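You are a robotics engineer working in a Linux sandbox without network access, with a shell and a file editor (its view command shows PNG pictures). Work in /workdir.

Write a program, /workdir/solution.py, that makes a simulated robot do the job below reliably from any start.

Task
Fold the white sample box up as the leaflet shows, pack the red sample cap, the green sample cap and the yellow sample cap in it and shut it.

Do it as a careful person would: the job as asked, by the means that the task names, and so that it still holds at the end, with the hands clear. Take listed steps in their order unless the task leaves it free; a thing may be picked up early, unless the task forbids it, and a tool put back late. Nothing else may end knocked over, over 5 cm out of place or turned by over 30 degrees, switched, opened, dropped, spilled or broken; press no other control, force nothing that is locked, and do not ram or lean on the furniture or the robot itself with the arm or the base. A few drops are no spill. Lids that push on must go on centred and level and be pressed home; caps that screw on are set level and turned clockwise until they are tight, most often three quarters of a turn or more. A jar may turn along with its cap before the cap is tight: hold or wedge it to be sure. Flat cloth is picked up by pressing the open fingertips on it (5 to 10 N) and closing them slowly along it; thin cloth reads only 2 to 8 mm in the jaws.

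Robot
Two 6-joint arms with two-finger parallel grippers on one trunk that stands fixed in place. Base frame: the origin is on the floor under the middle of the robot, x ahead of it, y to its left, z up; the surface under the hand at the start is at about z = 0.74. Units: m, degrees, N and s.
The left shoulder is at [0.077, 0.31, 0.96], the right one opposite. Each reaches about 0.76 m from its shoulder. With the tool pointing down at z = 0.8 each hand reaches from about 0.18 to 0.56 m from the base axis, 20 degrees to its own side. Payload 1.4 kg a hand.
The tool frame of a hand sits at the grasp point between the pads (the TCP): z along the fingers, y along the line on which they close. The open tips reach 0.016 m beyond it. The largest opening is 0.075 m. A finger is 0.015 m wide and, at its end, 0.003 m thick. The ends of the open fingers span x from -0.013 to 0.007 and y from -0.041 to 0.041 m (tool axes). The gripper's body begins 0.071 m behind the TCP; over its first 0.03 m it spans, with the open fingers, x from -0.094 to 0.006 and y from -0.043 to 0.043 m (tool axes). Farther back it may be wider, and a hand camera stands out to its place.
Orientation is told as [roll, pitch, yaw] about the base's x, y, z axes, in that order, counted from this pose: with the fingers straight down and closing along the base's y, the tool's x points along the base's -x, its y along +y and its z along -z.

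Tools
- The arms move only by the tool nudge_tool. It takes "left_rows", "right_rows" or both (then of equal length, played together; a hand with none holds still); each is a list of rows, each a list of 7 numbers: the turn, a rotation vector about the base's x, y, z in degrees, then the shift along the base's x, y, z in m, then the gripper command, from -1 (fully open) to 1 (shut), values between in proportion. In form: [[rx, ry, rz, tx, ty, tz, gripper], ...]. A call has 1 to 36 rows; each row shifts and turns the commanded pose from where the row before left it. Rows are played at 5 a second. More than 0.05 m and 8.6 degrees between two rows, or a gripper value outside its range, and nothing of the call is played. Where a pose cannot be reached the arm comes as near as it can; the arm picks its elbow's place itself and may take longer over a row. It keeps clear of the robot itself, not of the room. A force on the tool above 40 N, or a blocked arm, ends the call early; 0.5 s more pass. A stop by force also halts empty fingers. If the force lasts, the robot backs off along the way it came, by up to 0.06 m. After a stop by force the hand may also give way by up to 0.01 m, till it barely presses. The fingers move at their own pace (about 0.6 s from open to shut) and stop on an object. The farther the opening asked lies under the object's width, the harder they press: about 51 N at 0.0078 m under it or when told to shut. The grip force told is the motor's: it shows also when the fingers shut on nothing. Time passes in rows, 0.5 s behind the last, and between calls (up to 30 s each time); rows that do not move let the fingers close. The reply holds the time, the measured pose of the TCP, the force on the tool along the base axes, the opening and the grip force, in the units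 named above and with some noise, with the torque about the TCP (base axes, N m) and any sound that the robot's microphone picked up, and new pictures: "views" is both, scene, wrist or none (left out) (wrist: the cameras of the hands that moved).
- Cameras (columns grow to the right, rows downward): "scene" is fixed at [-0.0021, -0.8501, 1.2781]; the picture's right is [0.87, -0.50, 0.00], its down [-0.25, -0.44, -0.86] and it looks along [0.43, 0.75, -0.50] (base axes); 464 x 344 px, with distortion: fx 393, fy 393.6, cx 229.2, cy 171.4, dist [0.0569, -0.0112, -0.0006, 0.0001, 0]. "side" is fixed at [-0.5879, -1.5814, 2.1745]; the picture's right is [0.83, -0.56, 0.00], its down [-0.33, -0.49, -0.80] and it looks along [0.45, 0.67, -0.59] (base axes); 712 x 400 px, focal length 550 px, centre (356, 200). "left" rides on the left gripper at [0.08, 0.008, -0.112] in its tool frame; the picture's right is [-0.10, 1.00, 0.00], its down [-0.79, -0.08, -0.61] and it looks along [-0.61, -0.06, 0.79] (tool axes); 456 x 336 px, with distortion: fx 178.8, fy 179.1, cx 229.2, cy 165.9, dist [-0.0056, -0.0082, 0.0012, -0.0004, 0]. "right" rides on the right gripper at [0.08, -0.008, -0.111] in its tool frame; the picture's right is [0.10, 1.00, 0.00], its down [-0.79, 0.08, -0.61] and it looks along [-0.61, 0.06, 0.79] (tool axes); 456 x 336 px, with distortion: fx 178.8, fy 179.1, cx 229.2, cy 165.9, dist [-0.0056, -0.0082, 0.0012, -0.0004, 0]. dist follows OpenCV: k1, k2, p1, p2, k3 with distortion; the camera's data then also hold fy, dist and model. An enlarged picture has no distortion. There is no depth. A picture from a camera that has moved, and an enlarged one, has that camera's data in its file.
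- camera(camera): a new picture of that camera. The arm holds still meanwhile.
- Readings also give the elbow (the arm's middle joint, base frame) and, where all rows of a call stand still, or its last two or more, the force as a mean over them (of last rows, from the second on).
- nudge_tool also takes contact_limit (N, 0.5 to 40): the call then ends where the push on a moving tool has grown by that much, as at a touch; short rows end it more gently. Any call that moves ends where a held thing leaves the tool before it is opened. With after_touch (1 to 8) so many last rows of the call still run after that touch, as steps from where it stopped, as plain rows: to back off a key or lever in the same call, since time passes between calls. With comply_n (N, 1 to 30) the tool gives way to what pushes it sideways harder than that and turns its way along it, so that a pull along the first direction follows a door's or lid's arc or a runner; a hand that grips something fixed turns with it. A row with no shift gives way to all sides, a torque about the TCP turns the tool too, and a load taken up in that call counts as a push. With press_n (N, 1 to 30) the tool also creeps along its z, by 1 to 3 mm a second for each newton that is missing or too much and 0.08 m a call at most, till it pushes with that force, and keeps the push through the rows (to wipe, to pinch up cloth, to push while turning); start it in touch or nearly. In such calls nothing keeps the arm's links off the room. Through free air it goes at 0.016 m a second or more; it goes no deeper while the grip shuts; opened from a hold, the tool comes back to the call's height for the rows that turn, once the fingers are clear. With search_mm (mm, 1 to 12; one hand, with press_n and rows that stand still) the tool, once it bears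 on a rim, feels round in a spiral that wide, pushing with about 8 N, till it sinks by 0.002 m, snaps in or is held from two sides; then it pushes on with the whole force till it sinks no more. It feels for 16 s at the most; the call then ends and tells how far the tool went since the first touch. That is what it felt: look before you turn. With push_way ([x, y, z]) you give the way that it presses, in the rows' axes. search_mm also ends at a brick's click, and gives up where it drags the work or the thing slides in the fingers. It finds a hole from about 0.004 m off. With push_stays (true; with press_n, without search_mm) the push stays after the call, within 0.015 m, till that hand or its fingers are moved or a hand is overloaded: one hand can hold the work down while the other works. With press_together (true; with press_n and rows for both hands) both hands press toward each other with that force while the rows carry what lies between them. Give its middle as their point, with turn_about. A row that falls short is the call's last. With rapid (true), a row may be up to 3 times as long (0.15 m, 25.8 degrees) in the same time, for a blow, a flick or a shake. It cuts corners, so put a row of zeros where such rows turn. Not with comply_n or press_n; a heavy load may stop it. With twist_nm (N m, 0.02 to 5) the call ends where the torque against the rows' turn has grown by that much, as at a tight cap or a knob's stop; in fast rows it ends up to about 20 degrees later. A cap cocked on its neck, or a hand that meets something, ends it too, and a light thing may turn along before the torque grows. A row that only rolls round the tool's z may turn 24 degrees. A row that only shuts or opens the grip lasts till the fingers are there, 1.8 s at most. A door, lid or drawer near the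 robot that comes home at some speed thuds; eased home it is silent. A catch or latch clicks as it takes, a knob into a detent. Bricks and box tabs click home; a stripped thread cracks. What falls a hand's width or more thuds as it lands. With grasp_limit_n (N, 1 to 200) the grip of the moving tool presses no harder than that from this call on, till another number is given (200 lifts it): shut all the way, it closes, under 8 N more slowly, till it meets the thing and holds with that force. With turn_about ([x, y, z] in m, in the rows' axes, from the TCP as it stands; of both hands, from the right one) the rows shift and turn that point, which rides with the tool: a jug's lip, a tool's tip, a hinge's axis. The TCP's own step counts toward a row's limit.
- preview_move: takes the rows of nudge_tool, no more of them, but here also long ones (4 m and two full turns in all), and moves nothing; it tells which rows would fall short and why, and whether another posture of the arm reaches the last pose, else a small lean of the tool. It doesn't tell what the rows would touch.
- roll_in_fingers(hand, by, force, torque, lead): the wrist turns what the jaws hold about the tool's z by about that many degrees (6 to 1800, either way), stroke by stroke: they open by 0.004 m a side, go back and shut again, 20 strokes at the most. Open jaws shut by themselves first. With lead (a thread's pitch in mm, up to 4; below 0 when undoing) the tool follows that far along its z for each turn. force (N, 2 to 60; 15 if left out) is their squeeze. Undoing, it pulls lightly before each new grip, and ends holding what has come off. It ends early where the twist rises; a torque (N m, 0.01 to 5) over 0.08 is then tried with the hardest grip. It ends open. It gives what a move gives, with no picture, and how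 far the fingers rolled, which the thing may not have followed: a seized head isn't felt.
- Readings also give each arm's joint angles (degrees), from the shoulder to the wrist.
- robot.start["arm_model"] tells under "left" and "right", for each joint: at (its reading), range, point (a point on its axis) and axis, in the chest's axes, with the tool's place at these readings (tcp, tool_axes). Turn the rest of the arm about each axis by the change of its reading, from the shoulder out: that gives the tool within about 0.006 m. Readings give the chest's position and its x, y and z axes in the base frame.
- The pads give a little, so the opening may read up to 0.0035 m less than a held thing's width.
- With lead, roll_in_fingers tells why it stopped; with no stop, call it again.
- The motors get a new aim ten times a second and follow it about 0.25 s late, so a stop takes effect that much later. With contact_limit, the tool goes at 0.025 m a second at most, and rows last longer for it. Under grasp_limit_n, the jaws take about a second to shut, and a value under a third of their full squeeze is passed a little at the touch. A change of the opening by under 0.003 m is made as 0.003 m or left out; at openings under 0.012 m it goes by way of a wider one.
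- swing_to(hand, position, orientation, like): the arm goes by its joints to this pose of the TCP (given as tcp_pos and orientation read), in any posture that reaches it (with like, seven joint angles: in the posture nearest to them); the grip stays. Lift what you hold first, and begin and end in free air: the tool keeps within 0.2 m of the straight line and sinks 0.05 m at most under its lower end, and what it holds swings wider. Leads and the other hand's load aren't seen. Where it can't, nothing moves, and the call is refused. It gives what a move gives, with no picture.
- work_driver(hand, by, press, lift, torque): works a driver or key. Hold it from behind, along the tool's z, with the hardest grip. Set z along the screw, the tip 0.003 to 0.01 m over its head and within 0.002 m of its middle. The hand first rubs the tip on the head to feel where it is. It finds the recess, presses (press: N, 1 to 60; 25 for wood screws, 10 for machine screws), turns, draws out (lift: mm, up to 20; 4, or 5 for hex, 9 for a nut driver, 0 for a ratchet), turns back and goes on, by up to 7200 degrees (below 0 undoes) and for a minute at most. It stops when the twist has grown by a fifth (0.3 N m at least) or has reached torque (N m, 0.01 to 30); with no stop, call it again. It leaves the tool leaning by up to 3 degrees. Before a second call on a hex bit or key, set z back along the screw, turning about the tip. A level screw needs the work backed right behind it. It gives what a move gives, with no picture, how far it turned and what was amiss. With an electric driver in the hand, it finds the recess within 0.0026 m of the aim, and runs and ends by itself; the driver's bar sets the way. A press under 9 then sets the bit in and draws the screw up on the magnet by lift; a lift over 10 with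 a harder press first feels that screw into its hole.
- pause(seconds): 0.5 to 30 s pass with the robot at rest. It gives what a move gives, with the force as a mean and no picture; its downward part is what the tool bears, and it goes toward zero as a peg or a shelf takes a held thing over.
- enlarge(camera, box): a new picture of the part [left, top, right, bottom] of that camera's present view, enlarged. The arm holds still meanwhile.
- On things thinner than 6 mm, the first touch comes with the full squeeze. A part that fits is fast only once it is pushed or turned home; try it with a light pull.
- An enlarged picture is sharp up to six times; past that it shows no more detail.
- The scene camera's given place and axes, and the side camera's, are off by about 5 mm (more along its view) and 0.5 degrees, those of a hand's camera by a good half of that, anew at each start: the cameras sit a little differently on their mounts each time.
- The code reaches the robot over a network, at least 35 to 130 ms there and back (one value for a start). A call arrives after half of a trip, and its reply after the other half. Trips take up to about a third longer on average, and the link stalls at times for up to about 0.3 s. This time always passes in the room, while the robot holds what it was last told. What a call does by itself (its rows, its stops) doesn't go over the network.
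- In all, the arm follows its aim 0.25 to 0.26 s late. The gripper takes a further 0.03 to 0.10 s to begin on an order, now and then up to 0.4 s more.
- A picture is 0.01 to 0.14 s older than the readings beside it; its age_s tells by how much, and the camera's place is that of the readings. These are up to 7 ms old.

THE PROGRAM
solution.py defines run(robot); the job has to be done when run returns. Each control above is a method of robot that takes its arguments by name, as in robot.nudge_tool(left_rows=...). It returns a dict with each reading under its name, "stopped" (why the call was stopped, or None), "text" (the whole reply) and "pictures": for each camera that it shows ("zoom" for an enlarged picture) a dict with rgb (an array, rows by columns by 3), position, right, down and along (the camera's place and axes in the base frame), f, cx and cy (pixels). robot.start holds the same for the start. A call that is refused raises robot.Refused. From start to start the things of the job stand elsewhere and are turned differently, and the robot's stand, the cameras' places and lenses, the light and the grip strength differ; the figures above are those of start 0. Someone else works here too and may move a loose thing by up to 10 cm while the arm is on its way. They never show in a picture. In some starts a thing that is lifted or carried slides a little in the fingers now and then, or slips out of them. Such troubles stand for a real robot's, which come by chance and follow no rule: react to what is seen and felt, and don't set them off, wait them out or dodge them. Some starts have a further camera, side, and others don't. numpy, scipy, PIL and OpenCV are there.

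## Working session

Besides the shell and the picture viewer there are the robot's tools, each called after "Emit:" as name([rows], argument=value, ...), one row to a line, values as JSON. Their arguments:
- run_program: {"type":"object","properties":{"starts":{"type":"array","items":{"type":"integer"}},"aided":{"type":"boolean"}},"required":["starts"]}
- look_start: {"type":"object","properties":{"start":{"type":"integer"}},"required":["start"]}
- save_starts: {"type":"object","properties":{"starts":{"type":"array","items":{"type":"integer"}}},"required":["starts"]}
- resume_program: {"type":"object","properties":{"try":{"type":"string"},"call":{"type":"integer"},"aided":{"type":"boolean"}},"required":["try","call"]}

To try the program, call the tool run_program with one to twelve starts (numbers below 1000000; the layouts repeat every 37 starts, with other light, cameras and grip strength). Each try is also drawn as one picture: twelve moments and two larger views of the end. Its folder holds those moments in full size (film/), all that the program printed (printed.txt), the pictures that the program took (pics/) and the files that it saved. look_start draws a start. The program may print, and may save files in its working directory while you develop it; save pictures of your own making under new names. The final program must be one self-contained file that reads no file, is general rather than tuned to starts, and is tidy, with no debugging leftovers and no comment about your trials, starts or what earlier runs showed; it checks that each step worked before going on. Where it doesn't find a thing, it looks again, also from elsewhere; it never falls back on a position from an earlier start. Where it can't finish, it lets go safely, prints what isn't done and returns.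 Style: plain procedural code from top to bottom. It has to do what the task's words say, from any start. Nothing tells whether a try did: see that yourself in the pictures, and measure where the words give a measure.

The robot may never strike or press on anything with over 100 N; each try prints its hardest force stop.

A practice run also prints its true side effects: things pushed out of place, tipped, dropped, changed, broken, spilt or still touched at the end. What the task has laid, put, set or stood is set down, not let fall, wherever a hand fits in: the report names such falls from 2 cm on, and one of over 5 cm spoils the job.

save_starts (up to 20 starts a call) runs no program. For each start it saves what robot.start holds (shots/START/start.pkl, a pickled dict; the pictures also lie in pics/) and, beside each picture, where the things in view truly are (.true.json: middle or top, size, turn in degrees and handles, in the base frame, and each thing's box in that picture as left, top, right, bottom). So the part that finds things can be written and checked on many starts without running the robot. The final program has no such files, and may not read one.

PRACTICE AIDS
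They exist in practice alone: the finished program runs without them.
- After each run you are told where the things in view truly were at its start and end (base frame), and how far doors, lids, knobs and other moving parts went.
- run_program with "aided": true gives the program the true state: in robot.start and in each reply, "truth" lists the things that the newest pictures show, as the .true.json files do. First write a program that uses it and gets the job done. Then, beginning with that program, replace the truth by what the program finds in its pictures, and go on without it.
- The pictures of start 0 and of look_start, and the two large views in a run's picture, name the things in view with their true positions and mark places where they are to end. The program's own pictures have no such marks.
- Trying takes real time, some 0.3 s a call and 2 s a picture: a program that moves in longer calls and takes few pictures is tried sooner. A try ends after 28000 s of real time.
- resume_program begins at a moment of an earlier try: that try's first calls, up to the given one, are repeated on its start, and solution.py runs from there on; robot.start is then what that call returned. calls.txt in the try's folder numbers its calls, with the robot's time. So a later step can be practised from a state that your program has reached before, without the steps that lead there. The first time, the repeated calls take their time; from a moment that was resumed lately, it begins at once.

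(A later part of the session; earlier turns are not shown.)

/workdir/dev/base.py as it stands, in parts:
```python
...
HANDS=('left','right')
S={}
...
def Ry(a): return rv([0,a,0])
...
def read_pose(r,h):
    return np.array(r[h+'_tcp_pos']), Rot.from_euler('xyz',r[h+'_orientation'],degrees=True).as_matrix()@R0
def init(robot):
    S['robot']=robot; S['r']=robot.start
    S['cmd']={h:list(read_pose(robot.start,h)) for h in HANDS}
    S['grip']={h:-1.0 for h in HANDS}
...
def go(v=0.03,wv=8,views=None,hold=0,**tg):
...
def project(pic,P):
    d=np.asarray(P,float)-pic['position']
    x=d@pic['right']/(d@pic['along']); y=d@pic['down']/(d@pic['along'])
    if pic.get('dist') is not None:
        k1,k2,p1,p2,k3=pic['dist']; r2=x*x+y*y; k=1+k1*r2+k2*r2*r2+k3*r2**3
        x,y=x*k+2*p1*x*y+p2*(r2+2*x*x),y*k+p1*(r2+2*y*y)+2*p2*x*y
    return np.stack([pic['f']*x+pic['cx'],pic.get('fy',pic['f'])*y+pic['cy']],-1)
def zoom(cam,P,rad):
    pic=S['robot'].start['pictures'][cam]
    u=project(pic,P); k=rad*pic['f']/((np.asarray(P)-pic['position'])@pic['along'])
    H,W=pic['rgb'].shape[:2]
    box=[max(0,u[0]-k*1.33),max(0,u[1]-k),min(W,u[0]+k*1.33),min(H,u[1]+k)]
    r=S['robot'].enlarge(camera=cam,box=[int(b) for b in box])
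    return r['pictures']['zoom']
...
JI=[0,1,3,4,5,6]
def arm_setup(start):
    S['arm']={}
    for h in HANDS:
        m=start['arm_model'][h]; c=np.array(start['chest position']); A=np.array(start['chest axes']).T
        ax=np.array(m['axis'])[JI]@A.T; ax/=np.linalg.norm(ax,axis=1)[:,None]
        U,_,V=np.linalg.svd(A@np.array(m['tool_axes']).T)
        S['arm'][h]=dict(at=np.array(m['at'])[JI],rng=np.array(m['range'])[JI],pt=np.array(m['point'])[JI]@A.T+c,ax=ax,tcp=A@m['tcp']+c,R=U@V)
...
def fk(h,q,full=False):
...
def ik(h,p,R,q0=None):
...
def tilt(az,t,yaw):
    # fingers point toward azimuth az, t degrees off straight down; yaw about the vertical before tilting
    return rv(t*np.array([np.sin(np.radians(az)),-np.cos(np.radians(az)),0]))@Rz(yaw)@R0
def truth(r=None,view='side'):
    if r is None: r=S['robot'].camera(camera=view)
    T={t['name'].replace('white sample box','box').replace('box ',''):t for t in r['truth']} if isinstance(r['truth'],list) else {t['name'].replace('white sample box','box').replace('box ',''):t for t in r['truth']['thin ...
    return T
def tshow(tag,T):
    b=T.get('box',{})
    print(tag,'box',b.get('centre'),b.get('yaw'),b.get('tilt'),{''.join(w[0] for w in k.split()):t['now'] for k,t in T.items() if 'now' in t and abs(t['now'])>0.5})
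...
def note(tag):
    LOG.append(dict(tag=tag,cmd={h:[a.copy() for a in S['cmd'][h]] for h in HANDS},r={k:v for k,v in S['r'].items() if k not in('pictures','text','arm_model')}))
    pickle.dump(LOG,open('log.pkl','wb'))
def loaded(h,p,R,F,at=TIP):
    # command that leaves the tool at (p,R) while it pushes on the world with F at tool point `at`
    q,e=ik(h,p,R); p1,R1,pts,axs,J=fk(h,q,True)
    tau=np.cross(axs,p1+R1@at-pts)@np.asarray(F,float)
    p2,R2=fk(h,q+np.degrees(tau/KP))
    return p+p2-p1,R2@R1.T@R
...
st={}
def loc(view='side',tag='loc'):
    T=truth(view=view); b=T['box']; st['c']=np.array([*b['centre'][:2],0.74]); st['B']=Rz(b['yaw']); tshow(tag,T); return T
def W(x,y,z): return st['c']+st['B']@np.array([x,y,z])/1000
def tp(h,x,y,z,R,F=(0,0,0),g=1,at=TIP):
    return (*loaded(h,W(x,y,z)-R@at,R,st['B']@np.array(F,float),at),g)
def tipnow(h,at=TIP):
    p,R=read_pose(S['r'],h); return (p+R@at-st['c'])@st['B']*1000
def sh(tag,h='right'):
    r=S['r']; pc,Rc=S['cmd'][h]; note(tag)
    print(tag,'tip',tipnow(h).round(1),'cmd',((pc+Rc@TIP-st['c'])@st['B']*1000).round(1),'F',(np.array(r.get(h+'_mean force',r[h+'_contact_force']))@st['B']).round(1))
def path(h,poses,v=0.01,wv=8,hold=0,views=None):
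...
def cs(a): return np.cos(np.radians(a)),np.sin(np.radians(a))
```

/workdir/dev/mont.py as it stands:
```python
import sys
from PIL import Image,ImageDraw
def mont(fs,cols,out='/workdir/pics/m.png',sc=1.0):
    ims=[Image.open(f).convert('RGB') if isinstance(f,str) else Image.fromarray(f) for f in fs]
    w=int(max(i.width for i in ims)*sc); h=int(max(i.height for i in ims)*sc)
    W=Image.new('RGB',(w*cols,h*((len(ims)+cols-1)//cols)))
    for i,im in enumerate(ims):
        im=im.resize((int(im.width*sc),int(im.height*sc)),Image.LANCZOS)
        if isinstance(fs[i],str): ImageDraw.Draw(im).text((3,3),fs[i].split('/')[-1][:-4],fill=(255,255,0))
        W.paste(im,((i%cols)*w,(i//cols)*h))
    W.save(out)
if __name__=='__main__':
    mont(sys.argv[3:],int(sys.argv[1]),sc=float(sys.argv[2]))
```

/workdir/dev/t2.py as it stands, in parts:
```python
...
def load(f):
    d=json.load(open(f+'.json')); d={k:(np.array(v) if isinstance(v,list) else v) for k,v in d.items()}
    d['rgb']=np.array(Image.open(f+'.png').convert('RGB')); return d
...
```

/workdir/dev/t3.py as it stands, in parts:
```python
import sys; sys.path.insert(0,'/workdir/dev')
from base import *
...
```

Emit:
run_program(starts=[21], aided=true)

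```text
start 21: the program ran to its end; ended at 27 s after 520 calls; force stops 0; side effects: none; picture: runs/010_start21/film.png
truly, at the start (base frame, m): white sample box middle [0.387, -0.109, 0.741], turned 157.0 degrees; red sample cap middle [0.366, 0.214, 0.753], turned -6.0 degrees; white sample box inside top [0.386, -0.11, 0.743], turned 157.0 degrees; green sample cap middle [0.536, 0.247, 0.753], turned 112.0 degrees; yellow sample cap middle [0.267, 0.183, 0.753], turned 86.0 degrees; white sample box right side middle [0.283, -0.065, 0.741], turned to 0.0 degrees (shut 90.0, open 0.0); white sample box right back ear middle [0.238, -0.173, 0.741], turned to 0.0 degrees (shut 90.0, open 0.0); white sample box right front ear middle [0.329, 0.043, 0.741], turned to -0.0 degrees (shut 90.0, open 0.0); white sample box back wall middle [0.341, -0.217, 0.741], turned to -0.0 degrees (shut 90.0, open 0.0); white sample box front wall middle [0.432, 0.0, 0.741], turned to -0.0 degrees (shut 90.0, open 0.0); white sample box wall top middle [0.444, 0.026, 0.741], turned to -0.0 degrees (shut 90.0, open 0.0); white sample box inner wall middle [0.455, 0.052, 0.741], turned to 0.0 degrees (shut 90.0, open 0.0); white sample box right lid wing middle [0.202, -0.283, 0.741], turned to 0.0 degrees (shut 90.0, open 0.0); white sample box left side middle [0.49, -0.152, 0.741], turned to 0.0 degrees (shut 90.0, open 0.0); white sample box lid middle [0.298, -0.32, 0.741], turned to 0.0 degrees (shut 90.0, open 0.0); white sample box left back ear middle [0.445, -0.26, 0.741], turned to 0.0 degrees (shut 90.0, open 0.0)
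truly, at the end (base frame, m): white sample box middle [0.387, -0.109, 0.741], turned 157.0 degrees; red sample cap middle [0.366, 0.214, 0.753], turned -6.0 degrees; white sample box inside top [0.386, -0.11, 0.743], turned 157.0 degrees; green sample cap middle [0.536, 0.247, 0.753], turned 112.0 degrees; yellow sample cap middle [0.267, 0.183, 0.753], turned 86.0 degrees; white sample box right side middle [0.283, -0.065, 0.741], turned to 0.0 degrees (shut 90.0, open 0.0); white sample box right back ear middle [0.238, -0.173, 0.741], turned to 0.0 degrees (shut 90.0, open 0.0); white sample box right front ear middle [0.329, 0.043, 0.741], turned to -0.0 degrees (shut 90.0, open 0.0); white sample box back wall middle [0.341, -0.217, 0.741], turned to -0.0 degrees (shut 90.0, open 0.0); white sample box front wall middle [0.432, 0.0, 0.741], turned to -0.0 degrees (shut 90.0, open 0.0); white sample box wall top middle [0.444, 0.026, 0.741], turned to -0.0 degrees (shut 90.0, open 0.0); white sample box inner wall middle [0.455, 0.052, 0.741], turned to 0.0 degrees (shut 90.0, open 0.0); white sample box right lid wing middle [0.202, -0.283, 0.741], turned to 0.0 degrees (shut 90.0, open 0.0); white sample box left side middle [0.49, -0.152, 0.741], turned to 0.0 degrees (shut 90.0, open 0.0); white sample box lid middle [0.298, -0.32, 0.741], turned to 0.0 degrees (shut 90.0, open 0.0); white sample box left back ear middle [0.445, -0.26, 0.741], turned to 0.0 degrees (shut 90.0, open 0.0)
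truly, parts that move: white sample box right side turns from 90 (shut) to 0 (open) degrees: 0 at the start, 0 to 0 on the way, 0 at the end; white sample box right back ear turns from 90 (shut) to 0 (open) degrees: 0 at the start, 0 to 0 on the way, 0 at the end; white sample box right front ear turns from 90 (shut) to 0 (open) degrees: -0 at the start, -0 to -0 on the way, -0 at the end; white sample box back wall turns from 90 (shut) to 0 (open) degrees: -0 at the start, -0 to -0 on the way, -0 at the end; white sample box front wall turns from 90 (shut) to 0 (open) degrees: -0 at the start, -0 to -0 on the way, -0 at the end; white sample box wall top turns from 90 (shut) to 0 (open) degrees: -0 at the start, -0 to -0 on the way, -0 at the end; white sample box inner wall turns from 90 (shut) to 0 (open) degrees: 0 at the start, 0 to 0 on the way, 0 at the end; white sample box right lid wing turns from 90 (shut) to 0 (open) degrees: 0 at the start, 0 to 0 on the way, 0 at the end
520 91.06366753578186
```

```bash
cd /workdir; python3 - <<'E'
import sys,re,collections; sys.path.insert(0,'/workdir/dev')
from base import *
np.set_printoptions(precision=3,suppress=True,linewidth=200)
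arm_setup(pickle.load(open('shots/21/start.pkl','rb')))
out=pickle.load(open('runs/010_start21/prev.pkl','rb'))
C=collections.Counter((o[0],re.sub(r'short by.*?degrees','',o[-1])) for o in out)
for k,v in C.most_common(25): print(v,k)
n=0
for o in out:
    m=re.search(r'right hand would fall short: row 3 \(row 3: ([^;]*); short by ([\d.]+)',o[-1])
    if o[0]=='one' and m and n<30:
        n+=1
        p=o[2]+[float(m[2]),0,0]; q,e=ik('right',p,o[3]); _,R,pts,axs,J=fk('right',q,True)
        print(m[1][:30],p,q.round(0),'cam',p+R@[0.09,0,-0.12],'j5',pts[3])
E
```

```text
243 ('two', 'right hand would fall short: row 3 (row 3: the arm would meet the other arm; ; another posture of the arm reaches the last pose)')
126 ('one', "right hand would fall short: row 3 (row 3: the arm would meet the robot's body; ; no clear posture reaches the last pose from here)")
33 ('two', 'every row is in reach')
8 ('one', 'right hand would fall short: row 3 (row 3: joint 3 at its end (1 is at the shoulder); ; no clear posture reaches the last pose from here)')
4 ('one', 'right hand would fall short: row 3 (row 3: joint 6 at its end (1 is at the shoulder); ; no clear posture reaches the last pose from here)')
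3 ('one', 'right hand would fall short: row 1, 3 (row 1: joint 4 at its end (1 is at the shoulder); ; no clear posture reaches the last pose from here)')
3 ('two', 'right hand would fall short: row 3 (row 3: the arm would meet the other arm; ; no clear posture reaches the last pose from here; it does with the tool turned by [9.0, 10.0, 6.0] degrees about the base axes)')
2 ('two', 'right hand would fall short: row 3 (row 3: the arm would meet the other arm; ; no clear posture reaches the last pose from here; it does with the tool turned by [8.0, 12.0, 5.0] degrees about the base axes)')
2 ('two', 'right hand would fall short: row 3 (row 3: the arm would meet the other arm; ; no clear posture reaches the last pose from here; it does with the tool turned by [14.0, 4.0, 5.0] degrees about the base axes)')
2 ('two', 'right hand would fall short: row 3 (row 3: the arm would meet the other arm; ; no clear posture reaches the last pose from here; it does with the tool turned by [9.0, 11.0, 5.0] degrees about the base axes)')
2 ('two', 'right hand would fall short: row 3 (row 3: the arm would meet the other arm; ; no clear posture reaches the last pose from here; it does with the tool turned by [5.0, 13.0, 6.0] degrees about the base axes)')
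2 ('two', 'right hand would fall short: row 3 (row 3: the arm would meet the other arm; ; no clear posture reaches the last pose from here; it does with the tool turned by [14.0, 3.0, 4.0] degrees about the base axes)')
2 ('two', 'right hand would fall short: row 3 (row 3: the arm would meet the other arm; ; no clear posture reaches the last pose from here; it does with the tool turned by [11.0, 8.0, 6.0] degrees about the base axes)')
2 ('two', 'right hand would fall short: row 3 (row 3: the arm would meet the other arm; ; no clear posture reaches the last pose from here; it does with the tool turned by [14.0, -6.0, 2.0] degrees about the base axes)')
2 ('two', 'right hand would fall short: row 3 (row 3: the arm would meet the other arm; ; no clear posture reaches the last pose from here; it does with the tool turned by [12.0, 8.0, 3.0] degrees about the base axes)')
1 ('one', "right hand would fall short: row 3 (row 3: the arm would meet the robot's body; ; no clear posture reaches the last pose from here; it does with the tool turned by [-17.0, 23.0, 9.0] degrees about the base axes)")
1 ('one', "right hand would fall short: row 3 (row 3: the arm would meet the robot's body; ; no clear posture reaches the last pose from here; it does with the tool turned by [17.0, 24.0, 7.0] degrees about the base axes)")
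1 ('one', "right hand would fall short: row 3 (row 3: the arm would meet the robot's body; ; no clear posture reaches the last pose from here; it does with the tool turned by [-2.0, 30.0, 1.0] degrees about the base axes)")
1 ('one', "right hand would fall short: row 1, 3 (row 1: the arm can't take that pose from this posture; ; no clear posture reaches the last pose from here)")
1 ('one', "right hand would fall short: row 3 (row 3: the arm would meet the robot's body; ; no clear posture reaches the last pose from here; it does with the tool turned by [-17.0, 25.0, 2.0] degrees about the base axes)")
1 ('one', "right hand would fall short: row 3 (row 3: the arm would meet the robot's body; ; no clear posture reaches the last pose from here; it does with the tool turned by [-11.0, 10.0, -1.0] degrees about the base axes)")
1 ('one', 'every row is in reach')
1 ('one', "right hand would fall short: row 3 (row 3: the arm would meet the robot's body; ; no clear posture reaches the last pose from here; it does with the tool turned by [-9.0, 23.0, -17.0] degrees about the base axes)")
1 ('one', "right hand would fall short: row 3 (row 3: the arm would meet the robot's body; ; no clear posture reaches the last pose from here; it does with the tool turned by [1.0, 30.0, -4.0] degrees about the base axes)")
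1 ('one', 'right hand would fall short: row 1, 3 (row 1: joint 4 at its end (1 is at the shoulder); ; no clear posture reaches the last pose from here; it does with the tool turned by [-8.0, 12.0, -1.0] degrees about the base axes)')
the arm would meet the robot's [ 0.212 -0.393  0.856] [-49.  -8. 143.  41.  74.  13.] cam [ 0.14  -0.33   0.972] j5 [ 0.19  -0.452  1.089]
the arm would meet the robot's [ 0.203 -0.155  0.872] [ 43. -39. 160.  24.  80. -30.] cam [ 0.154 -0.29   0.917] j5 [ 0.13  -0.235  1.091]
the arm would meet the robot's [ 0.215 -0.385  0.845] [ -16.  -19.  153.   47.   90. -118.] cam [ 0.233 -0.473  0.965] j5 [ 0.206 -0.342  1.085]
the arm would meet the robot's [ 0.318 -0.265  0.805] [ 34.   9. 163. -28. 130. -17.] cam [ 0.176 -0.294  0.843] j5 [ 0.186 -0.213  0.985]
the arm would meet the robot's [ 0.219 -0.109  0.83 ] [ 57.  15. 125.  41.  97.  -8.] cam [ 0.167 -0.18   0.951] j5 [ 0.221 -0.056  1.068]
the arm would meet the robot's [ 0.307 -0.092  0.835] [ 69.  26. 150. -29. 143. -74.] cam [ 0.231 -0.169  0.938] j5 [ 0.135 -0.099  0.958]
the arm would meet the robot's [ 0.228 -0.075  0.818] [ 47.  -2. 152.   7.  94.  89.] cam [ 0.125 -0.041  0.921] j5 [ 0.186 -0.165  1.043]
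the arm would meet the robot's [0.273 0.02  0.797] [ 72.  39. 104.  30. 118. -38.] cam [ 0.238 -0.059  0.919] j5 [0.178 0.062 1.007]
the arm would meet the robot's [ 0.235 -0.248  0.801] [ 23. -13. 161.  13.  90. -26.] cam [ 0.143 -0.329  0.887] j5 [ 0.189 -0.246  1.041]
the arm would meet the robot's [ 0.204 -0.362  0.858] [-22. -21. 148.  50.  77. -77.] cam [ 0.138 -0.457  0.954] j5 [ 0.205 -0.359  1.104]
joint 6 at its end (1 is at th [ 0.349 -0.374  0.794] [ -14.   12.  139.   22.   78. -118.] cam [ 0.353 -0.481  0.898] j5 [ 0.3   -0.359  1.034]
the arm would meet the robot's [ 0.243 -0.296  0.757] [ 34.  13. 172. -20. 112. -59.] cam [ 0.188 -0.363  0.879] j5 [ 0.16  -0.234  0.968]
the arm would meet the robot's [ 0.23  -0.139  0.789] [ 37.   2. 152.  16.  96.  89.] cam [ 0.151 -0.07   0.896] j5 [ 0.212 -0.184  1.029]
the arm would meet the robot's [ 0.274 -0.236  0.764] [ 27.   7. 159.   2.  89. -91.] cam [ 0.296 -0.329  0.879] j5 [ 0.211 -0.223  1.   ]
the arm would meet the robot's [0.312 0.03  0.815] [ 59.  22. 140. -34. 115.  29.] cam [ 0.174 -0.028  0.81 ] j5 [ 0.188 -0.083  0.99 ]
the arm would meet the robot's [0.291 0.027 0.81 ] [ 73.  34. 115.  14. 124. -61.] cam [ 0.266 -0.053  0.934] j5 [0.162 0.029 0.999]
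the arm would meet the robot's [ 0.277 -0.046  0.804] [ 49.  13. 138.  -0.  93.  13.] cam [ 0.169 -0.132  0.864] j5 [ 0.224 -0.109  1.034]
joint 6 at its end (1 is at th [ 0.251 -0.011  0.878] [ 42.   8. 167. -51.  73. 118.] cam [ 0.155 -0.042  0.989] j5 [ 0.162 -0.206  0.983]
the arm would meet the robot's [0.214 0.    0.857] [ 69.  17. 113.  40.  91. -55.] cam [ 0.257 -0.09   0.968] j5 [0.174 0.002 1.098]
the arm would meet the robot's [0.244 0.016 0.785] [ 68.  35. 107.  30. 101. -24.] cam [ 0.217 -0.081  0.896] j5 [0.2   0.041 1.021]
the arm would meet the robot's [ 0.212 -0.393  0.849] [-18. -16. 149.  46.  89. -92.] cam [ 0.184 -0.481  0.967] j5 [ 0.218 -0.352  1.09 ]
the arm would meet the robot's [ 0.318 -0.021  0.759] [ 54.  40. 153. -62. 120.  97.] cam [0.184 0.029 0.805] j5 [ 0.172 -0.144  0.911]
the arm would meet the robot's [ 0.286 -0.147  0.784] [ 56.  16. 149.   1. 112. -71.] cam [ 0.278 -0.22   0.914] j5 [ 0.182 -0.123  0.994]
joint 3 at its end (1 is at th [ 0.326 -0.344  0.787] [-10.  13. 175. -62.  93.  14.] cam [ 0.185 -0.292  0.787] j5 [ 0.163 -0.318  0.966]
the arm would meet the robot's [ 0.261 -0.148  0.787] [ 54.   4. 162. -16. 106. -42.] cam [ 0.209 -0.263  0.869] j5 [ 0.152 -0.172  1.   ]
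the arm would meet the robot's [0.3   0.032 0.798] [ 70.  35. 115.   4. 133.   4.] cam [ 0.178 -0.049  0.833] j5 [0.179 0.024 0.995]
joint 3 at its end (1 is at th [ 0.28  -0.335  0.803] [ -12.  -18.  175.   -9.   71. -107.] cam [ 0.231 -0.447  0.89 ] j5 [ 0.147 -0.319  1.009]
the arm would meet the robot's [ 0.208 -0.213  0.858] [ 41. -13. 144.  46.  89. -53.] cam [ 0.212 -0.307  0.974] j5 [ 0.198 -0.178  1.1  ]
the arm would meet the robot's [ 0.264 -0.106  0.786] [ 48.  16. 134.  28. 112. 102.] cam [ 0.181 -0.009  0.865] j5 [ 0.238 -0.102  1.03 ]
the arm would meet the robot's [ 0.321 -0.011  0.758] [ 44.  45. 153. -75.  95.  86.] cam [ 0.182 -0.005  0.813] j5 [ 0.195 -0.17   0.895]
```

```bash
cd /workdir; cat > dev/t4.py <<'E'
import sys; sys.path.insert(0,'/workdir/dev')
from base import *
from mont import mont
ims=[]
for s in [2,3,4,6,14,28,34,36]:
    pic=pickle.load(open(f'shots/{s}/start.pkl','rb'))['pictures']['scene']
    stp=0.002; Y,X=np.meshgrid(np.arange(0.55,-0.7,-stp),np.arange(1.0,0.1,-stp))
    P=np.stack([X,Y,0*X+0.74],-1); u=project(pic,P).astype(np.float32)
    im=cv2.remap(pic['rgb'],u[...,0],u[...,1],cv2.INTER_LINEAR)
    for v in np.arange(-0.7,1.01,0.1):
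        x=int(round((0.55-v)/stp)); y=int(round((1.0-v)/stp))
        cv2.line(im,(x,0),(x,900),(0,160,255),1); cv2.line(im,(0,y),(900,y),(0,160,255),1)
        cv2.putText(im,'%.1f'%v,(x+1,12),0,0.35,(255,255,0)); cv2.putText(im,'%.1f'%v,(1,y-2),0,0.35,(255,255,0))
    cv2.putText(im,str(s),(560,440),0,0.8,(255,0,0),2)
    ims.append(im)
mont(ims,3,sc=0.9)
E
python3 dev/t4.py
```

```text
(no output)
```

View /workdir/pics/m.png

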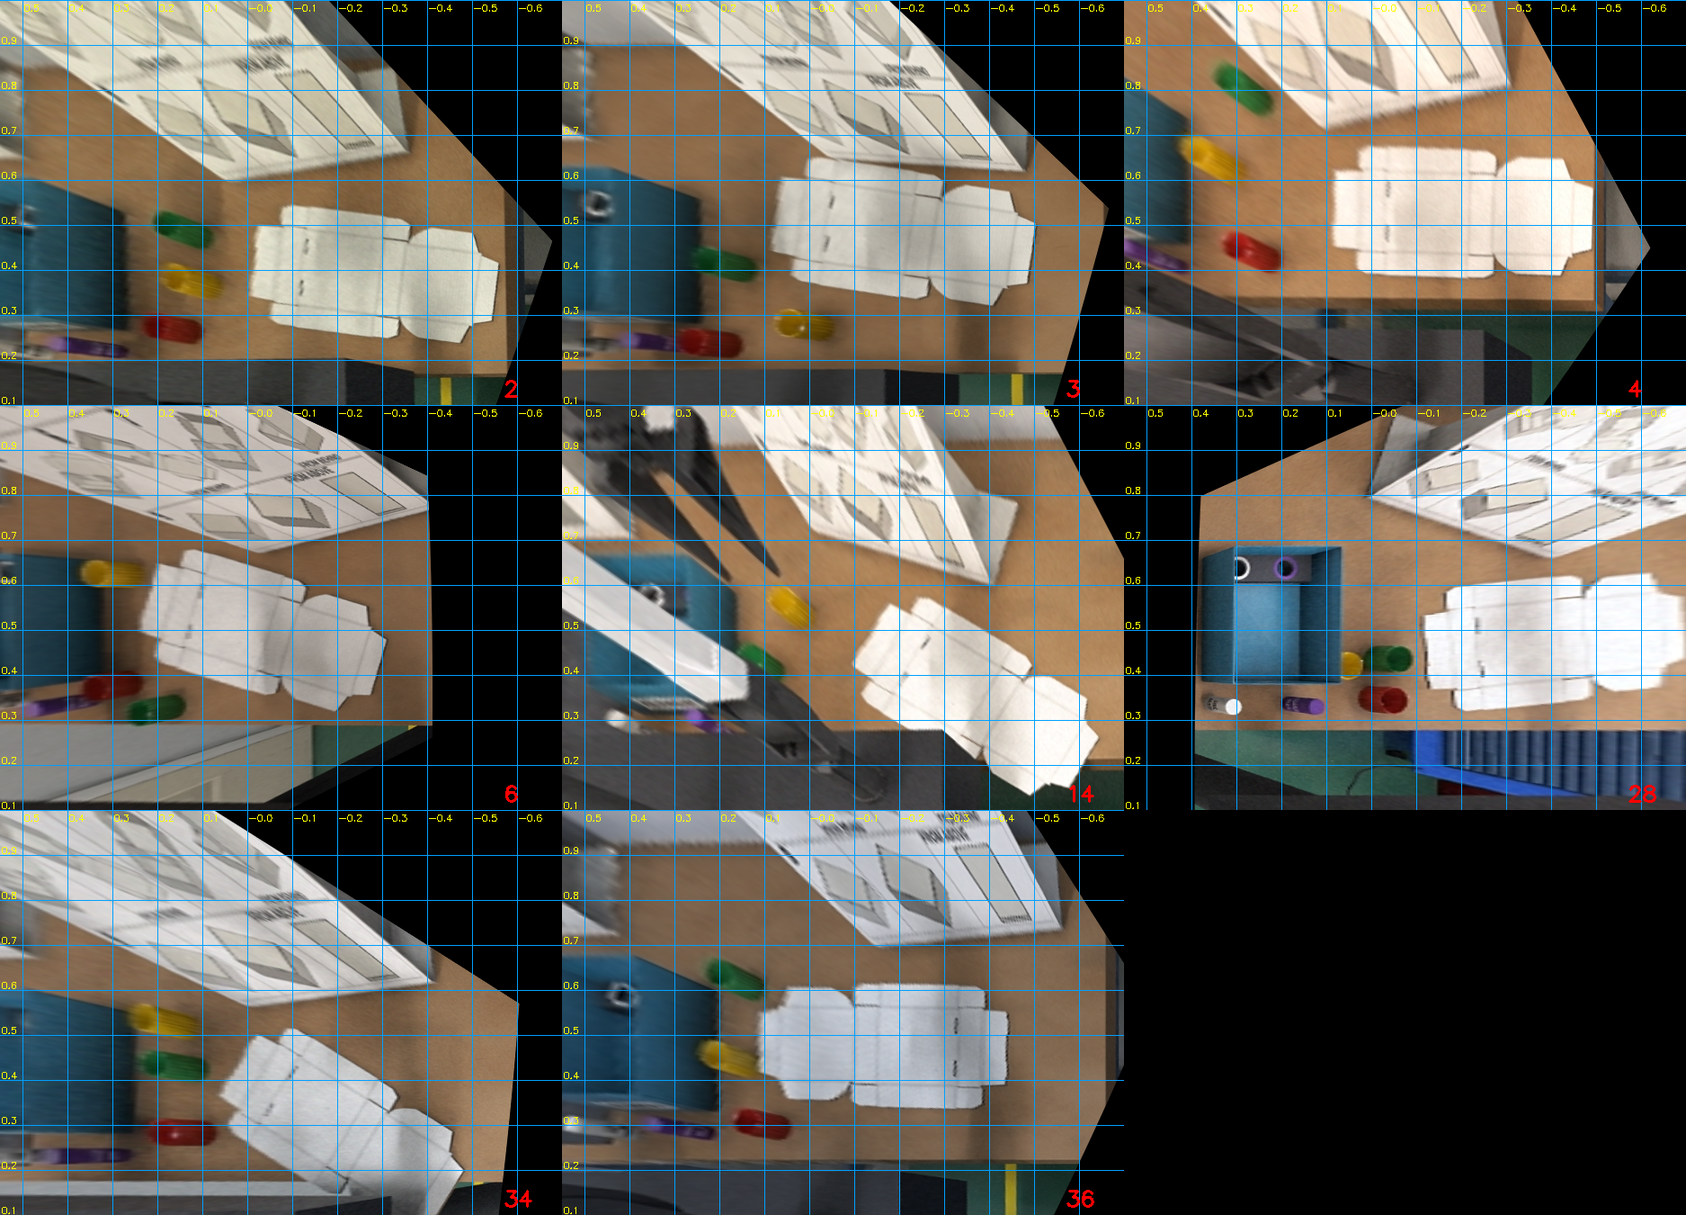

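```bash
cd /workdir; cat > dev/e4.py <<'E'
def run(robot):
    init(robot); arm_setup(robot.start); loc()
    RL=tilt(-70,32,-70); RR=tilt(10,14,76)
    go(right=tp('right',155,40,120,RR))
    go(left=tp('left',-25,-45,100,RL,g=-1)); go(left=tp('left',-25,-45,15,RL,g=-1))
    go(v=0.008,left=tp('left',-25,-45,4,RL,(0,0,-10),g=-1),hold=3); sh('L','left')
    path('right',[tp('right',155,40,-12,RR),tp('right',141,40,-12,RR,(-3,0,0))],hold=2); sh('under')
    zoom('scene',W(125,40,15),0.05)
    for b in (5,10,20,30,45):
        c,s=cs(b)
        path('right',[tp('right',89+52*c,40,-12+52*s,RR,(-3*c-s,0,-3*s+c))],v=0.003,hold=4); sh('b%d'%b); tshow('held',truth())
    zoom('scene',W(125,40,15),0.05)
    path('right',[tp('right',155,40,20,RR)],hold=2); tshow('rel',truth())
    RR=tilt(50,25,76)
    def on(b,r=40):
        c,s=cs(b); return tp('right',86.4+r*c+4*s,50,1.5+r*s-4*c,RR,(-s,0,c))
    for a in (70,90,110,130,150,170):
        path('right',[tp('right',150,50,6,RR)]+[on(b) for b in np.arange(10,a+1,10.)],hold=4)
        sh('fold%d'%a)
        tshow('held',truth(robot.enlarge(camera='scene',box=[110,140,210,240])))
        path('right',[on(b,50) for b in np.arange(a,19,-20.)]+[tp('right',155,50,15,RR)],v=0.02,hold=2); tshow('rel',truth())
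    robot.pause(seconds=30);  tshow('30s',truth(view='scene'))
E
cat dev/base.py dev/e4.py > solution.py
```

```text
(no output)
```

Emit:
run_program(starts=[18], aided=true)

```text
start 18: the program ran to its end; ended at 103 s after 46 calls; force stops 0; side effects: sample carton is still touched; picture: runs/011_start18/film.png
truly, at the start (base frame, m): white sample box middle [0.415, -0.091, 0.741], turned 166.0 degrees; red sample cap middle [0.341, 0.253, 0.753], turned 147.0 degrees; white sample box inside top [0.415, -0.093, 0.743], turned 166.0 degrees; green sample cap middle [0.492, 0.227, 0.753], turned 130.0 degrees; yellow sample cap middle [0.651, 0.242, 0.753], turned -137.0 degrees; white sample box right side middle [0.306, -0.065, 0.741], turned to -0.0 degrees (shut 90.0, open 0.0); white sample box right back ear middle [0.279, -0.178, 0.741], turned to 0.0 degrees (shut 90.0, open 0.0); white sample box right front ear middle [0.334, 0.049, 0.741], turned to -0.0 degrees (shut 90.0, open 0.0); white sample box back wall middle [0.388, -0.205, 0.741], turned to -0.0 degrees (shut 90.0, open 0.0); white sample box front wall middle [0.442, 0.023, 0.741], turned to -0.0 degrees (shut 90.0, open 0.0); purple paste jar middle [0.335, 0.395, 0.759], turned -90.0 degrees; white sample box inner wall middle [0.456, 0.079, 0.741], turned to -0.0 degrees (shut 90.0, open 0.0); white sample box wall top middle [0.449, 0.051, 0.741], turned to -0.0 degrees (shut 90.0, open 0.0); white sample box right lid wing middle [0.261, -0.293, 0.741], turned to 0.0 degrees (shut 90.0, open 0.0); white sample box left side middle [0.524, -0.117, 0.741], turned to 0.0 degrees (shut 90.0, open 0.0); white sample box lid middle [0.361, -0.314, 0.741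], turned to 0.0 degrees (shut 90.0, open 0.0)
truly, at the end (base frame, m): white sample box middle [0.419, -0.094, 0.741], turned 167.0 degrees; red sample cap middle [0.341, 0.253, 0.753], turned 147.0 degrees; white sample box inside top [0.419, -0.096, 0.743], turned 167.0 degrees; green sample cap middle [0.492, 0.227, 0.753], turned 130.0 degrees; yellow sample cap middle [0.651, 0.242, 0.753], turned -137.0 degrees; white sample box front wall middle [0.445, 0.02, 0.742], turned to 0.0 degrees (shut 90.0, open 0.0); white sample box right back ear middle [0.284, -0.183, 0.742], turned to -0.0 degrees (shut 90.0, open 0.0); white sample box right side middle [0.31, -0.07, 0.742], turned to 0.9 degrees (shut 90.0, open 0.0); white sample box wall top middle [0.452, 0.048, 0.742], turned to -0.0 degrees (shut 90.0, open 0.0); white sample box left side middle [0.529, -0.119, 0.742], turned to 0.0 degrees (shut 90.0, open 0.0); white sample box left front ear middle [0.555, -0.004, 0.742], turned to 0.0 degrees (shut 90.0, open 0.0); white sample box inner wall middle [0.458, 0.076, 0.742], turned to -0.0 degrees (shut 90.0, open 0.0); white sample box right front ear middle [0.336, 0.045, 0.742], turned to 0.0 degrees (shut 90.0, open 0.0); white sample box back wall middle [0.393, -0.209, 0.741], turned to 0.0 degrees (shut 90.0, open 0.0); white sample box right lid wing middle [0.269, -0.299, 0.742], turned to 0.0 degrees (shut 90.0, open 0.0); white sample box left back ear middle [0.503, -0.233, 0.742], turned to 0.0 degrees (shut 90.0, open 0.0)
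truly, parts that move: white sample box right side turns from 90 (shut) to 0 (open) degrees: -0 at the start, -0 to 2.8 on the way, 0.9 at the end; white sample box right back ear turns from 90 (shut) to 0 (open) degrees: 0 at the start, 0 to 0 on the way, -0 at the end; white sample box right front ear turns from 90 (shut) to 0 (open) degrees: -0 at the start, -0 to -0 on the way, 0 at the end; white sample box back wall turns from 90 (shut) to 0 (open) degrees: -0 at the start, -0 to -0 on the way, 0 at the end; white sample box front wall turns from 90 (shut) to 0 (open) degrees: -0 at the start, -0 to -0 on the way, 0 at the end; white sample box inner wall turns from 90 (shut) to 0 (open) degrees: -0 at the start, -0 to -0 on the way, -0 at the end; white sample box wall top turns from 90 (shut) to 0 (open) degrees: -0 at the start, -0 to -0 on the way, -0 at the end; white sample box right lid wing turns from 90 (shut) to 0 (open) degrees: 0 at the start, 0 to 0 on the way, 0 at the end
loc box [0.415, -0.091, 0.741] 166.0 0 {}
L tip [-20.  -48.    4.7] cmd [  1.5 -60.  -34.4] F [ 3.6 -1.9 12.8]
under tip [139.3  40.8  -9.3] cmd [133.   38.6  -9.1] F [2.4 0.4 1.2]
b5 tip [139.   41.5  -7.4] cmd [131.9  37.8  -3.6] F [ 1.5 -0.1 -1.4]
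held box [0.417, -0.093, 0.741] 167.0 0 {'rs': 2.0}
b10 tip [138.3  41.9  -4.2] cmd [131.4  38.2   0.7] F [ 1.2 -0.  -1.6]
held box [0.418, -0.093, 0.741] 167.0 0 {'rs': 2.8}
b20 tip [137.2  43.3   4.1] cmd [129.5  38.9   8.8] F [ 0.9  0.2 -0.6]
held box [0.418, -0.093, 0.741] 167.0 0 {'rs': 2.6}
b30 tip [127.8  39.8  14.4] cmd [126.4  39.6  16.3] F [-0.1  0.2  0.1]
held box [0.418, -0.093, 0.741] 167.0 0 {'rs': 1.1}
b45 tip [120.1  41.5  24. ] cmd [119.6  40.7  25.8] F [ 0.1  0.  -0.3]
held box [0.418, -0.093, 0.741] 167.0 0 {'rs': 1.1}
rel box [0.418, -0.093, 0.741] 167.0 0 {'rs': 1.1}
fold70 tip [101.6  48.8  38.5] cmd [100.5  49.   39.6] F [-0.   0.  -0.5]
held box [0.419, -0.094, 0.741] 167.0 0 {'rs': 0.9}
rel box [0.419, -0.094, 0.741] 167.0 0 {'rs': 0.9}
fold90 tip [86.8 49.4 44.1] cmd [87.2 49.6 42.9] F [0.4 0.3 0.2]
held box [0.419, -0.094, 0.741] 167.0 0 {'rs': 0.6}
rel box [0.419, -0.094, 0.741] 167.0 0 {'rs': 0.6}
fold110 tip [74.  49.9 42.2] cmd [73.9 50.2 41.2] F [0.5 0.2 0.2]
held box [0.419, -0.094, 0.741] 167.0 0 {'rs': 1.1}
rel box [0.419, -0.094, 0.741] 167.0 0 {'rs': 1.1}
fold130 tip [63.5 52.3 35.4] cmd [62.2 50.7 34.7] F [ 0.6  0.4 -0.1]
held box [0.419, -0.094, 0.741] 167.0 0 {'rs': 1.0}
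rel box [0.419, -0.094, 0.741] 167.0 0 {'rs': 1.0}
fold150 tip [55.5 52.2 24.8] cmd [53.4 51.1 24.2] F [0.6 0.3 0.2]
held box [0.419, -0.094, 0.741] 167.0 0 {'rs': 0.8}
rel box [0.419, -0.094, 0.741] 167.0 0 {'rs': 0.8}
fold170 tip [49.7 53.6 12.1] cmd [48.7 51.5 10.9] F [0.6 0.5 0.5]
held box [0.419, -0.094, 0.741] 167.0 0 {'rs': 0.9}
rel box [0.419, -0.094, 0.741] 167.0 0 {'rs': 0.9}
30s box [0.419, -0.094, 0.741] 167.0 0 {'rs': 0.9}
```

```bash
cd /workdir; cat >> dev/base.py <<'E'
def gw(w): return float(np.clip(1-2*w/75.,-1,1))
E
cat > dev/e6.py <<'E'
def run(robot):
    init(robot); arm_setup(robot.start); loc()
    B=st['B']; Y=20
    def pin(xin,z,ang,w,F):
        # inner tip at xin, outer finger raised by ang
        R=B@Ry(-ang)@B.T@tilt(0,0,82)
        s=np.sign(R[:,1]@B[:,0])
        at=np.array([0,-s*w/2000,0.016])
        p,Rc=loaded('right',W(xin,Y,z)-R@at,R,B@np.array(F,float),at)
        st['at']=at
        return p,Rc,gw(w)
    def sq(tag):
        r=S['r']; note(tag); w=r['right_gripper_width']; a=st['at'].copy(); a[1]=np.sign(a[1])*w/2; b=a*[1,-1,1]
        print(tag,'in',tipnow('right',a).round(1),'out',tipnow('right',b).round(1),'F',(np.array(r['right_mean force'])@B).round(1),'T',(np.array(r['right_ft_torque'])@B).round(2),'w',w,r['right_grasp_force'])
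    go(right=pin(68,80,0,75,(0,0,0))); go(right=pin(68,15,0,75,(0,0,0)))
    for a in (3,0,-3,-6,-9,-4):
        path('right',[pin(68,3,a,75,(0,0,-8))],v=0.006,hold=3); sq('rock%d'%a)
    zoom('scene',W(110,Y,15),0.04); loc()
    for w in (70,65):
        path('right',[pin(68+(75-w)*0.3,3,-4,w,(0,0,-8))],hold=4); sq('close%d'%w)
    zoom('scene',W(110,Y,15),0.04); tshow('t',truth())
    for a,w in ((-1,62),(2,62),(5,59),(10,59),(15,56),(22,56),(30,53)):
        path('right',[pin(138-3-w,3,a,w,(0,0,-8))],wv=2,hold=3); sq('lift%d'%a); tshow('t',truth())
        if a in (2,10,30): zoom('scene',W(110,Y,15),0.04)
    path('right',[pin(82,3,30,75,(0,0,-8))],hold=4); tshow('rel',truth())
E
cat dev/base.py dev/e6.py > solution.py
```

```text
(no output)
```

Emit:
run_program(starts=[2], aided=true)

```text
start 2: the program ran to its end; ended at 34 s after 34 calls; force stops 0; side effects: sample carton is still touched; picture: runs/012_start2/film.png
truly, at the start (base frame, m): white sample box middle [0.409, -0.18, 0.741], turned 172.0 degrees; red sample cap middle [0.278, 0.177, 0.753], turned 145.0 degrees; white sample box inside top [0.409, -0.182, 0.743], turned 172.0 degrees; green sample cap middle [0.496, 0.147, 0.753], turned 28.0 degrees; yellow sample cap middle [0.381, 0.129, 0.753], turned 1.0 degrees; white sample box right side middle [0.298, -0.164, 0.741], turned to 0.0 degrees (shut 90.0, open 0.0); white sample box right front ear middle [0.315, -0.048, 0.741], turned to -0.0 degrees (shut 90.0, open 0.0); white sample box front wall middle [0.426, -0.064, 0.741], turned to -0.0 degrees (shut 90.0, open 0.0); white sample box right back ear middle [0.282, -0.28, 0.741], turned to 0.0 degrees (shut 90.0, open 0.0); purple paste jar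 middle [0.235, 0.345, 0.759], turned -90.0 degrees; white sample box inner wall middle [0.434, -0.007, 0.741], turned to 0.0 degrees (shut 90.0, open 0.0); white sample box wall top middle [0.43, -0.035, 0.741], turned to -0.0 degrees (shut 90.0, open 0.0); white sample box back wall middle [0.393, -0.296, 0.741], turned to -0.0 degrees (shut 90.0, open 0.0); white sample box left side middle [0.52, -0.196, 0.741], turned to 0.0 degrees (shut 90.0, open 0.0); teal box middle [0.42, 0.43, 0.767], turned -90.0 degrees; white sample box left front ear middle [0.537, -0.08, 0.741], turned to -0.0 degrees (shut 90.0, open 0.0)
truly, at the end (base frame, m): white sample box middle [0.406, -0.179, 0.741], turned 172.0 degrees; red sample cap middle [0.278, 0.177, 0.753], turned 145.0 degrees; white sample box inside top [0.405, -0.181, 0.743], turned 172.0 degrees; green sample cap middle [0.496, 0.147, 0.753], turned 28.0 degrees; yellow sample cap middle [0.381, 0.129, 0.753], turned 1.0 degrees; white sample box right side middle [0.295, -0.164, 0.742], turned to 0.0 degrees (shut 90.0, open 0.0); white sample box right back ear middle [0.279, -0.28, 0.742], turned to 0.0 degrees (shut 90.0, open 0.0); white sample box right front ear middle [0.311, -0.047, 0.742], turned to 0.0 degrees (shut 90.0, open 0.0); white sample box back wall middle [0.39, -0.295, 0.741], turned to 0.0 degrees (shut 90.0, open 0.0); white sample box front wall middle [0.422, -0.063, 0.742], turned to 0.0 degrees (shut 90.0, open 0.0); white sample box wall top middle [0.425, -0.034, 0.742], turned to 0.0 degrees (shut 90.0, open 0.0); white sample box right lid wing middle [0.273, -0.396, 0.742], turned to 0.0 degrees (shut 90.0, open 0.0); white sample box left side middle [0.517, -0.194, 0.742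], turned to 0.0 degrees (shut 90.0, open 0.0); white sample box inner wall middle [0.429, -0.006, 0.742], turned to 0.0 degrees (shut 90.0, open 0.0); white sample box lid middle [0.375, -0.406, 0.742], turned to -0.0 degrees (shut 90.0, open 0.0); white sample box left back ear middle [0.501, -0.31, 0.742], turned to 0.0 degrees (shut 90.0, open 0.0)
truly, parts that move: white sample box right side turns from 90 (shut) to 0 (open) degrees: 0 at the start, 0 to 0 on the way, 0 at the end; white sample box right front ear turns from 90 (shut) to 0 (open) degrees: -0 at the start, -0 to -0 on the way, 0 at the end; white sample box front wall turns from 90 (shut) to 0 (open) degrees: -0 at the start, -0 to -0 on the way, 0 at the end; white sample box right back ear turns from 90 (shut) to 0 (open) degrees: 0 at the start, 0 to 0 on the way, 0 at the end; white sample box inner wall turns from 90 (shut) to 0 (open) degrees: 0 at the start, 0 to 0 on the way, 0 at the end; white sample box wall top turns from 90 (shut) to 0 (open) degrees: -0 at the start, -0 to -0 on the way, 0 at the end; white sample box back wall turns from 90 (shut) to 0 (open) degrees: -0 at the start, -0 to -0 on the way, 0 at the end; white sample box left side turns from 90 (shut) to 0 (open) degrees: 0 at the start, 0 to 0 on the way, 0 at the end
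loc box [0.409, -0.18, 0.741] 172.0 0 {}
rock3 in [75.4 21.4  4.5] out [150.1  21.3   9.8] F [ 1.8 -0.4  8.2] T [-0.    0.31  0.02] w 0.0749 0.1
rock0 in [75.3 21.3  4.2] out [150.1  21.1   6.3] F [ 1.4 -0.9  9.2] T [-0.03  0.34  0.  ] w 0.0749 0.2
rock-3 in [75.2 21.5  4.4] out [150.1  21.2   2.4] F [ 1.7 -0.9  9.2] T [0.   0.34 0.  ] w 0.0749 0.0
rock-6 in [75.4 20.5  6. ] out [150.2  20.5   1.1] F [-0.5 -1.  13.6] T [ 0.04 -0.55 -0.03] w 0.0749 0.1
rock-9 in [75.7 20.7  9.5] out [150.1  20.6   0.9] F [ 0.6 -1.3 19.4] T [ 0.12 -0.75 -0.07] w 0.0749 0.1
rock-4 in [75.2 21.1  4.4] out [150.   21.    1.2] F [ 0.6 -0.8 10.7] T [ 0.04 -0.21 -0.02] w 0.0749 0.2
loc box [0.409, -0.18, 0.741] 172.0 0 {}
close70 in [76.8 21.1  4. ] out [146.9  21.    1. ] F [ 1.9 -0.8 10.7] T [-0.01  0.17 -0.01] w 0.0702 2.1
close65 in [77.8 21.4  4.3] out [142.9  21.3   1.2] F [ 2.4 -1.5  9.5] T [0.03 0.24 0.01] w 0.0652 0.1
t box [0.407, -0.18, 0.741] 172.0 0 {}
lift-1 in [78.9 21.1  4.3] out [140.8  21.1   4.1] F [ 2.  -0.2  8.5] T [-0.01  0.24  0.02] w 0.0619 0.1
t box [0.407, -0.179, 0.741] 172.0 0 {}
lift2 in [78.9 21.3  4.3] out [140.8  21.2   7.1] F [ 1.2 -0.3  7.6] T [ 0.    0.26 -0.01] w 0.0619 0.2
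t box [0.407, -0.179, 0.741] 172.0 0 {}
lift5 in [79.6 21.6  4.4] out [138.   21.6  10. ] F [ 1.1 -0.3  7.5] T [0.02 0.22 0.04] w 0.0587 0.0
t box [0.406, -0.179, 0.741] 172.0 0 {}
lift10 in [79.9 21.7  4.5] out [137.6  21.8  15.2] F [ 0.8 -0.5  6.7] T [-0.01  0.2   0.01] w 0.0587 0.0
t box [0.406, -0.179, 0.741] 172.0 0 {}
lift15 in [81.1 21.8  4.9] out [135.   21.9  19.4] F [ 0.5 -0.2  6. ] T [ 0.01  0.18 -0.03] w 0.0558 0.2
t box [0.406, -0.179, 0.741] 172.0 0 {}
lift22 in [81.4 22.1  5.5] out [132.7  22.1  26.3] F [-0.3 -0.5  6.5] T [-0.    0.17  0.03] w 0.0554 0.1
t box [0.406, -0.179, 0.741] 172.0 0 {}
lift30 in [82.1 21.9  6.4] out [127.6  21.9  32.7] F [-0.8 -0.1  5.7] T [0.04 0.14 0.03] w 0.0526 0.1
t box [0.405, -0.179, 0.741] 172.0 0 {}
rel box [0.406, -0.179, 0.741] 172.0 0 {}
```

```bash
cd /workdir; cat > dev/fitkp.py <<'E'
import sys,glob; sys.path.insert(0,'/workdir/dev')
from base import *
np.set_printoptions(precision=2,suppress=True,linewidth=200)
for run in sys.argv[1:]:
  s=int(run.split('start')[1].strip('/'))%37; arm_setup(pickle.load(open(f'shots/{s}/start.pkl','rb')))
  L=pickle.load(open(run+'/log.pkl','rb'))
  for h in HANDS:
    D=[];T=[]
    for l in L:
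        r=l['r']; q=np.array(r[h+'_joint angles'])[JI]
        qc=ik(h,*l['cmd'][h],q)[0]; qr=ik(h,*read_pose(r,h),q)[0]
        if np.linalg.norm(r[h+'_contact_force'])<2: continue
        J=fk(h,q,True)[4]; tau=J.T@np.r_[r.get(h+'_mean force',r[h+'_contact_force']),r[h+'_ft_torque']]
        D.append(np.radians(qr-qc)); T.append(tau)
    if len(D)<3: continue
    D=np.array(D);T=np.array(T)
    print(run,h,len(D),'K',(T*T).sum(0)/(T*D).sum(0),'tau rms',np.sqrt((T*T).mean(0)),'res deg',np.degrees(np.sqrt(((D-T*((T*D).sum(0)/(T*T).sum(0)))**2).mean(0))))
    if 'v' in run or len(sys.argv)==2: print(np.c_[np.degrees(D),T])
E
python3 dev/fitkp.py runs/008_start18 runs/011_start18 runs/012_start2;python3 dev/fitkp.py runs/012_start2
```

```text
runs/008_start18 left 29 K [82.56 76.11 80.98 16.69  8.64 14.98] tau rms [0.22 4.87 2.12 0.11 0.19 0.06] res deg [0.06 0.19 0.11 0.44 0.32 0.11]
runs/011_start18 left 13 K [241.46  76.66  60.82  13.99  17.56  21.11] tau rms [0.24 4.62 1.92 0.08 0.24 0.09] res deg [0.03 0.28 0.17 0.2  0.15 0.13]
runs/012_start2 right 15 K [61.46 72.58 72.89 11.79 12.43 10.16] tau rms [0.33 2.32 1.15 0.39 0.17 0.07] res deg [0.2  0.23 0.18 0.65 0.43 0.21]
runs/012_start2 right 15 K [61.46 72.58 72.89 11.79 12.43 10.16] tau rms [0.33 2.32 1.15 0.39 0.17 0.07] res deg [0.2  0.23 0.18 0.65 0.43 0.21]
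[[ 0.48 -1.98 -0.34  1.23  0.83  0.62  0.37 -2.   -0.77  0.36  0.17  0.08]
 [ 0.22 -1.73 -0.9   1.84  0.51  0.31  0.4  -2.39 -1.23  0.14  0.22  0.07]
 [ 0.25 -1.88 -0.85  1.78  0.7   0.42  0.46 -2.31 -1.13  0.14  0.26  0.07]
 [ 0.09 -2.12 -1.51  3.02  0.27  0.08  0.11 -3.01 -1.81  0.44  0.13 -0.04]
 [ 0.08 -2.93 -1.8   4.26  0.32  0.17  0.3  -4.06 -2.24  0.73  0.22 -0.02]
 [ 0.41 -1.78 -1.05  1.98  0.89  0.47  0.23 -2.38 -1.23  0.41  0.14  0.02]
 [ 0.38 -1.78 -0.89  1.78  0.78  0.45  0.44 -2.53 -1.16  0.3   0.21  0.07]
 [ 0.46 -1.72 -0.91  1.76  1.03  0.51  0.68 -2.28 -1.06  0.24  0.11  0.07]
 [ 0.67 -1.54 -0.88  1.49  1.43  0.66  0.36 -1.96 -0.65  0.41  0.2   0.07]
 [ 0.58 -1.81 -0.39  0.99  1.19  0.62  0.24 -1.89 -0.82  0.26  0.23  0.08]
 [ 0.27 -1.58 -0.68  1.12  1.12  0.27  0.27 -1.87 -0.77  0.35  0.19  0.04]
 [ 0.19 -1.74 -0.38  1.05  0.79  0.17  0.23 -1.75 -0.76  0.33  0.09  0.08]
 [ 0.27 -1.66 -0.45  1.13  1.05  0.34  0.08 -1.58 -0.63  0.4   0.11  0.12]
 [ 0.41 -1.56 -0.51  1.57  1.11  0.68  0.1  -1.89 -0.9   0.41  0.09  0.07]
 [ 0.19 -1.44 -0.87  2.14  0.83  0.55 -0.05 -1.68 -0.74  0.49  0.14  0.09]]
```

```bash
cd /workdir; sed -i 's/^KP=.*/KP=np.array([80,80,80,10,10,10.])/' dev/base.py; python3 - <<'E'
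s=open('/workdir/dev/e6.py').read()
i=s.index("    for a in (3,0")
s=s[:i]+'''    path('right',[pin(68,3,-3,75,(0,0,-8))],v=0.006,hold=3); sq('down')
    for w in (70,66,62):
        path('right',[pin(68+max(0,70-w),3,-3.5,w,(0,0,-8))],hold=4); sq('close%d'%w)
    zoom('scene',W(110,Y,15),0.04); tshow('t',truth())
    for a,w in ((-1,59),(2,59),(5,56),(10,56),(15,53),(22,53),(30,50)):
        path('right',[pin(138-w,3,a,w,(0,0,-8))],wv=2,hold=3); sq('lift%d'%a); tshow('t',truth())
        if a in (2,10,30): zoom('scene',W(110,Y,15),0.04)
    path('right',[pin(82,3,30,75,(0,0,-8))],hold=4); tshow('rel',truth())
'''
open('/workdir/dev/e6.py','w').write(s)
E
cat dev/base.py dev/e6.py > solution.py
```

```text
(no output)
```

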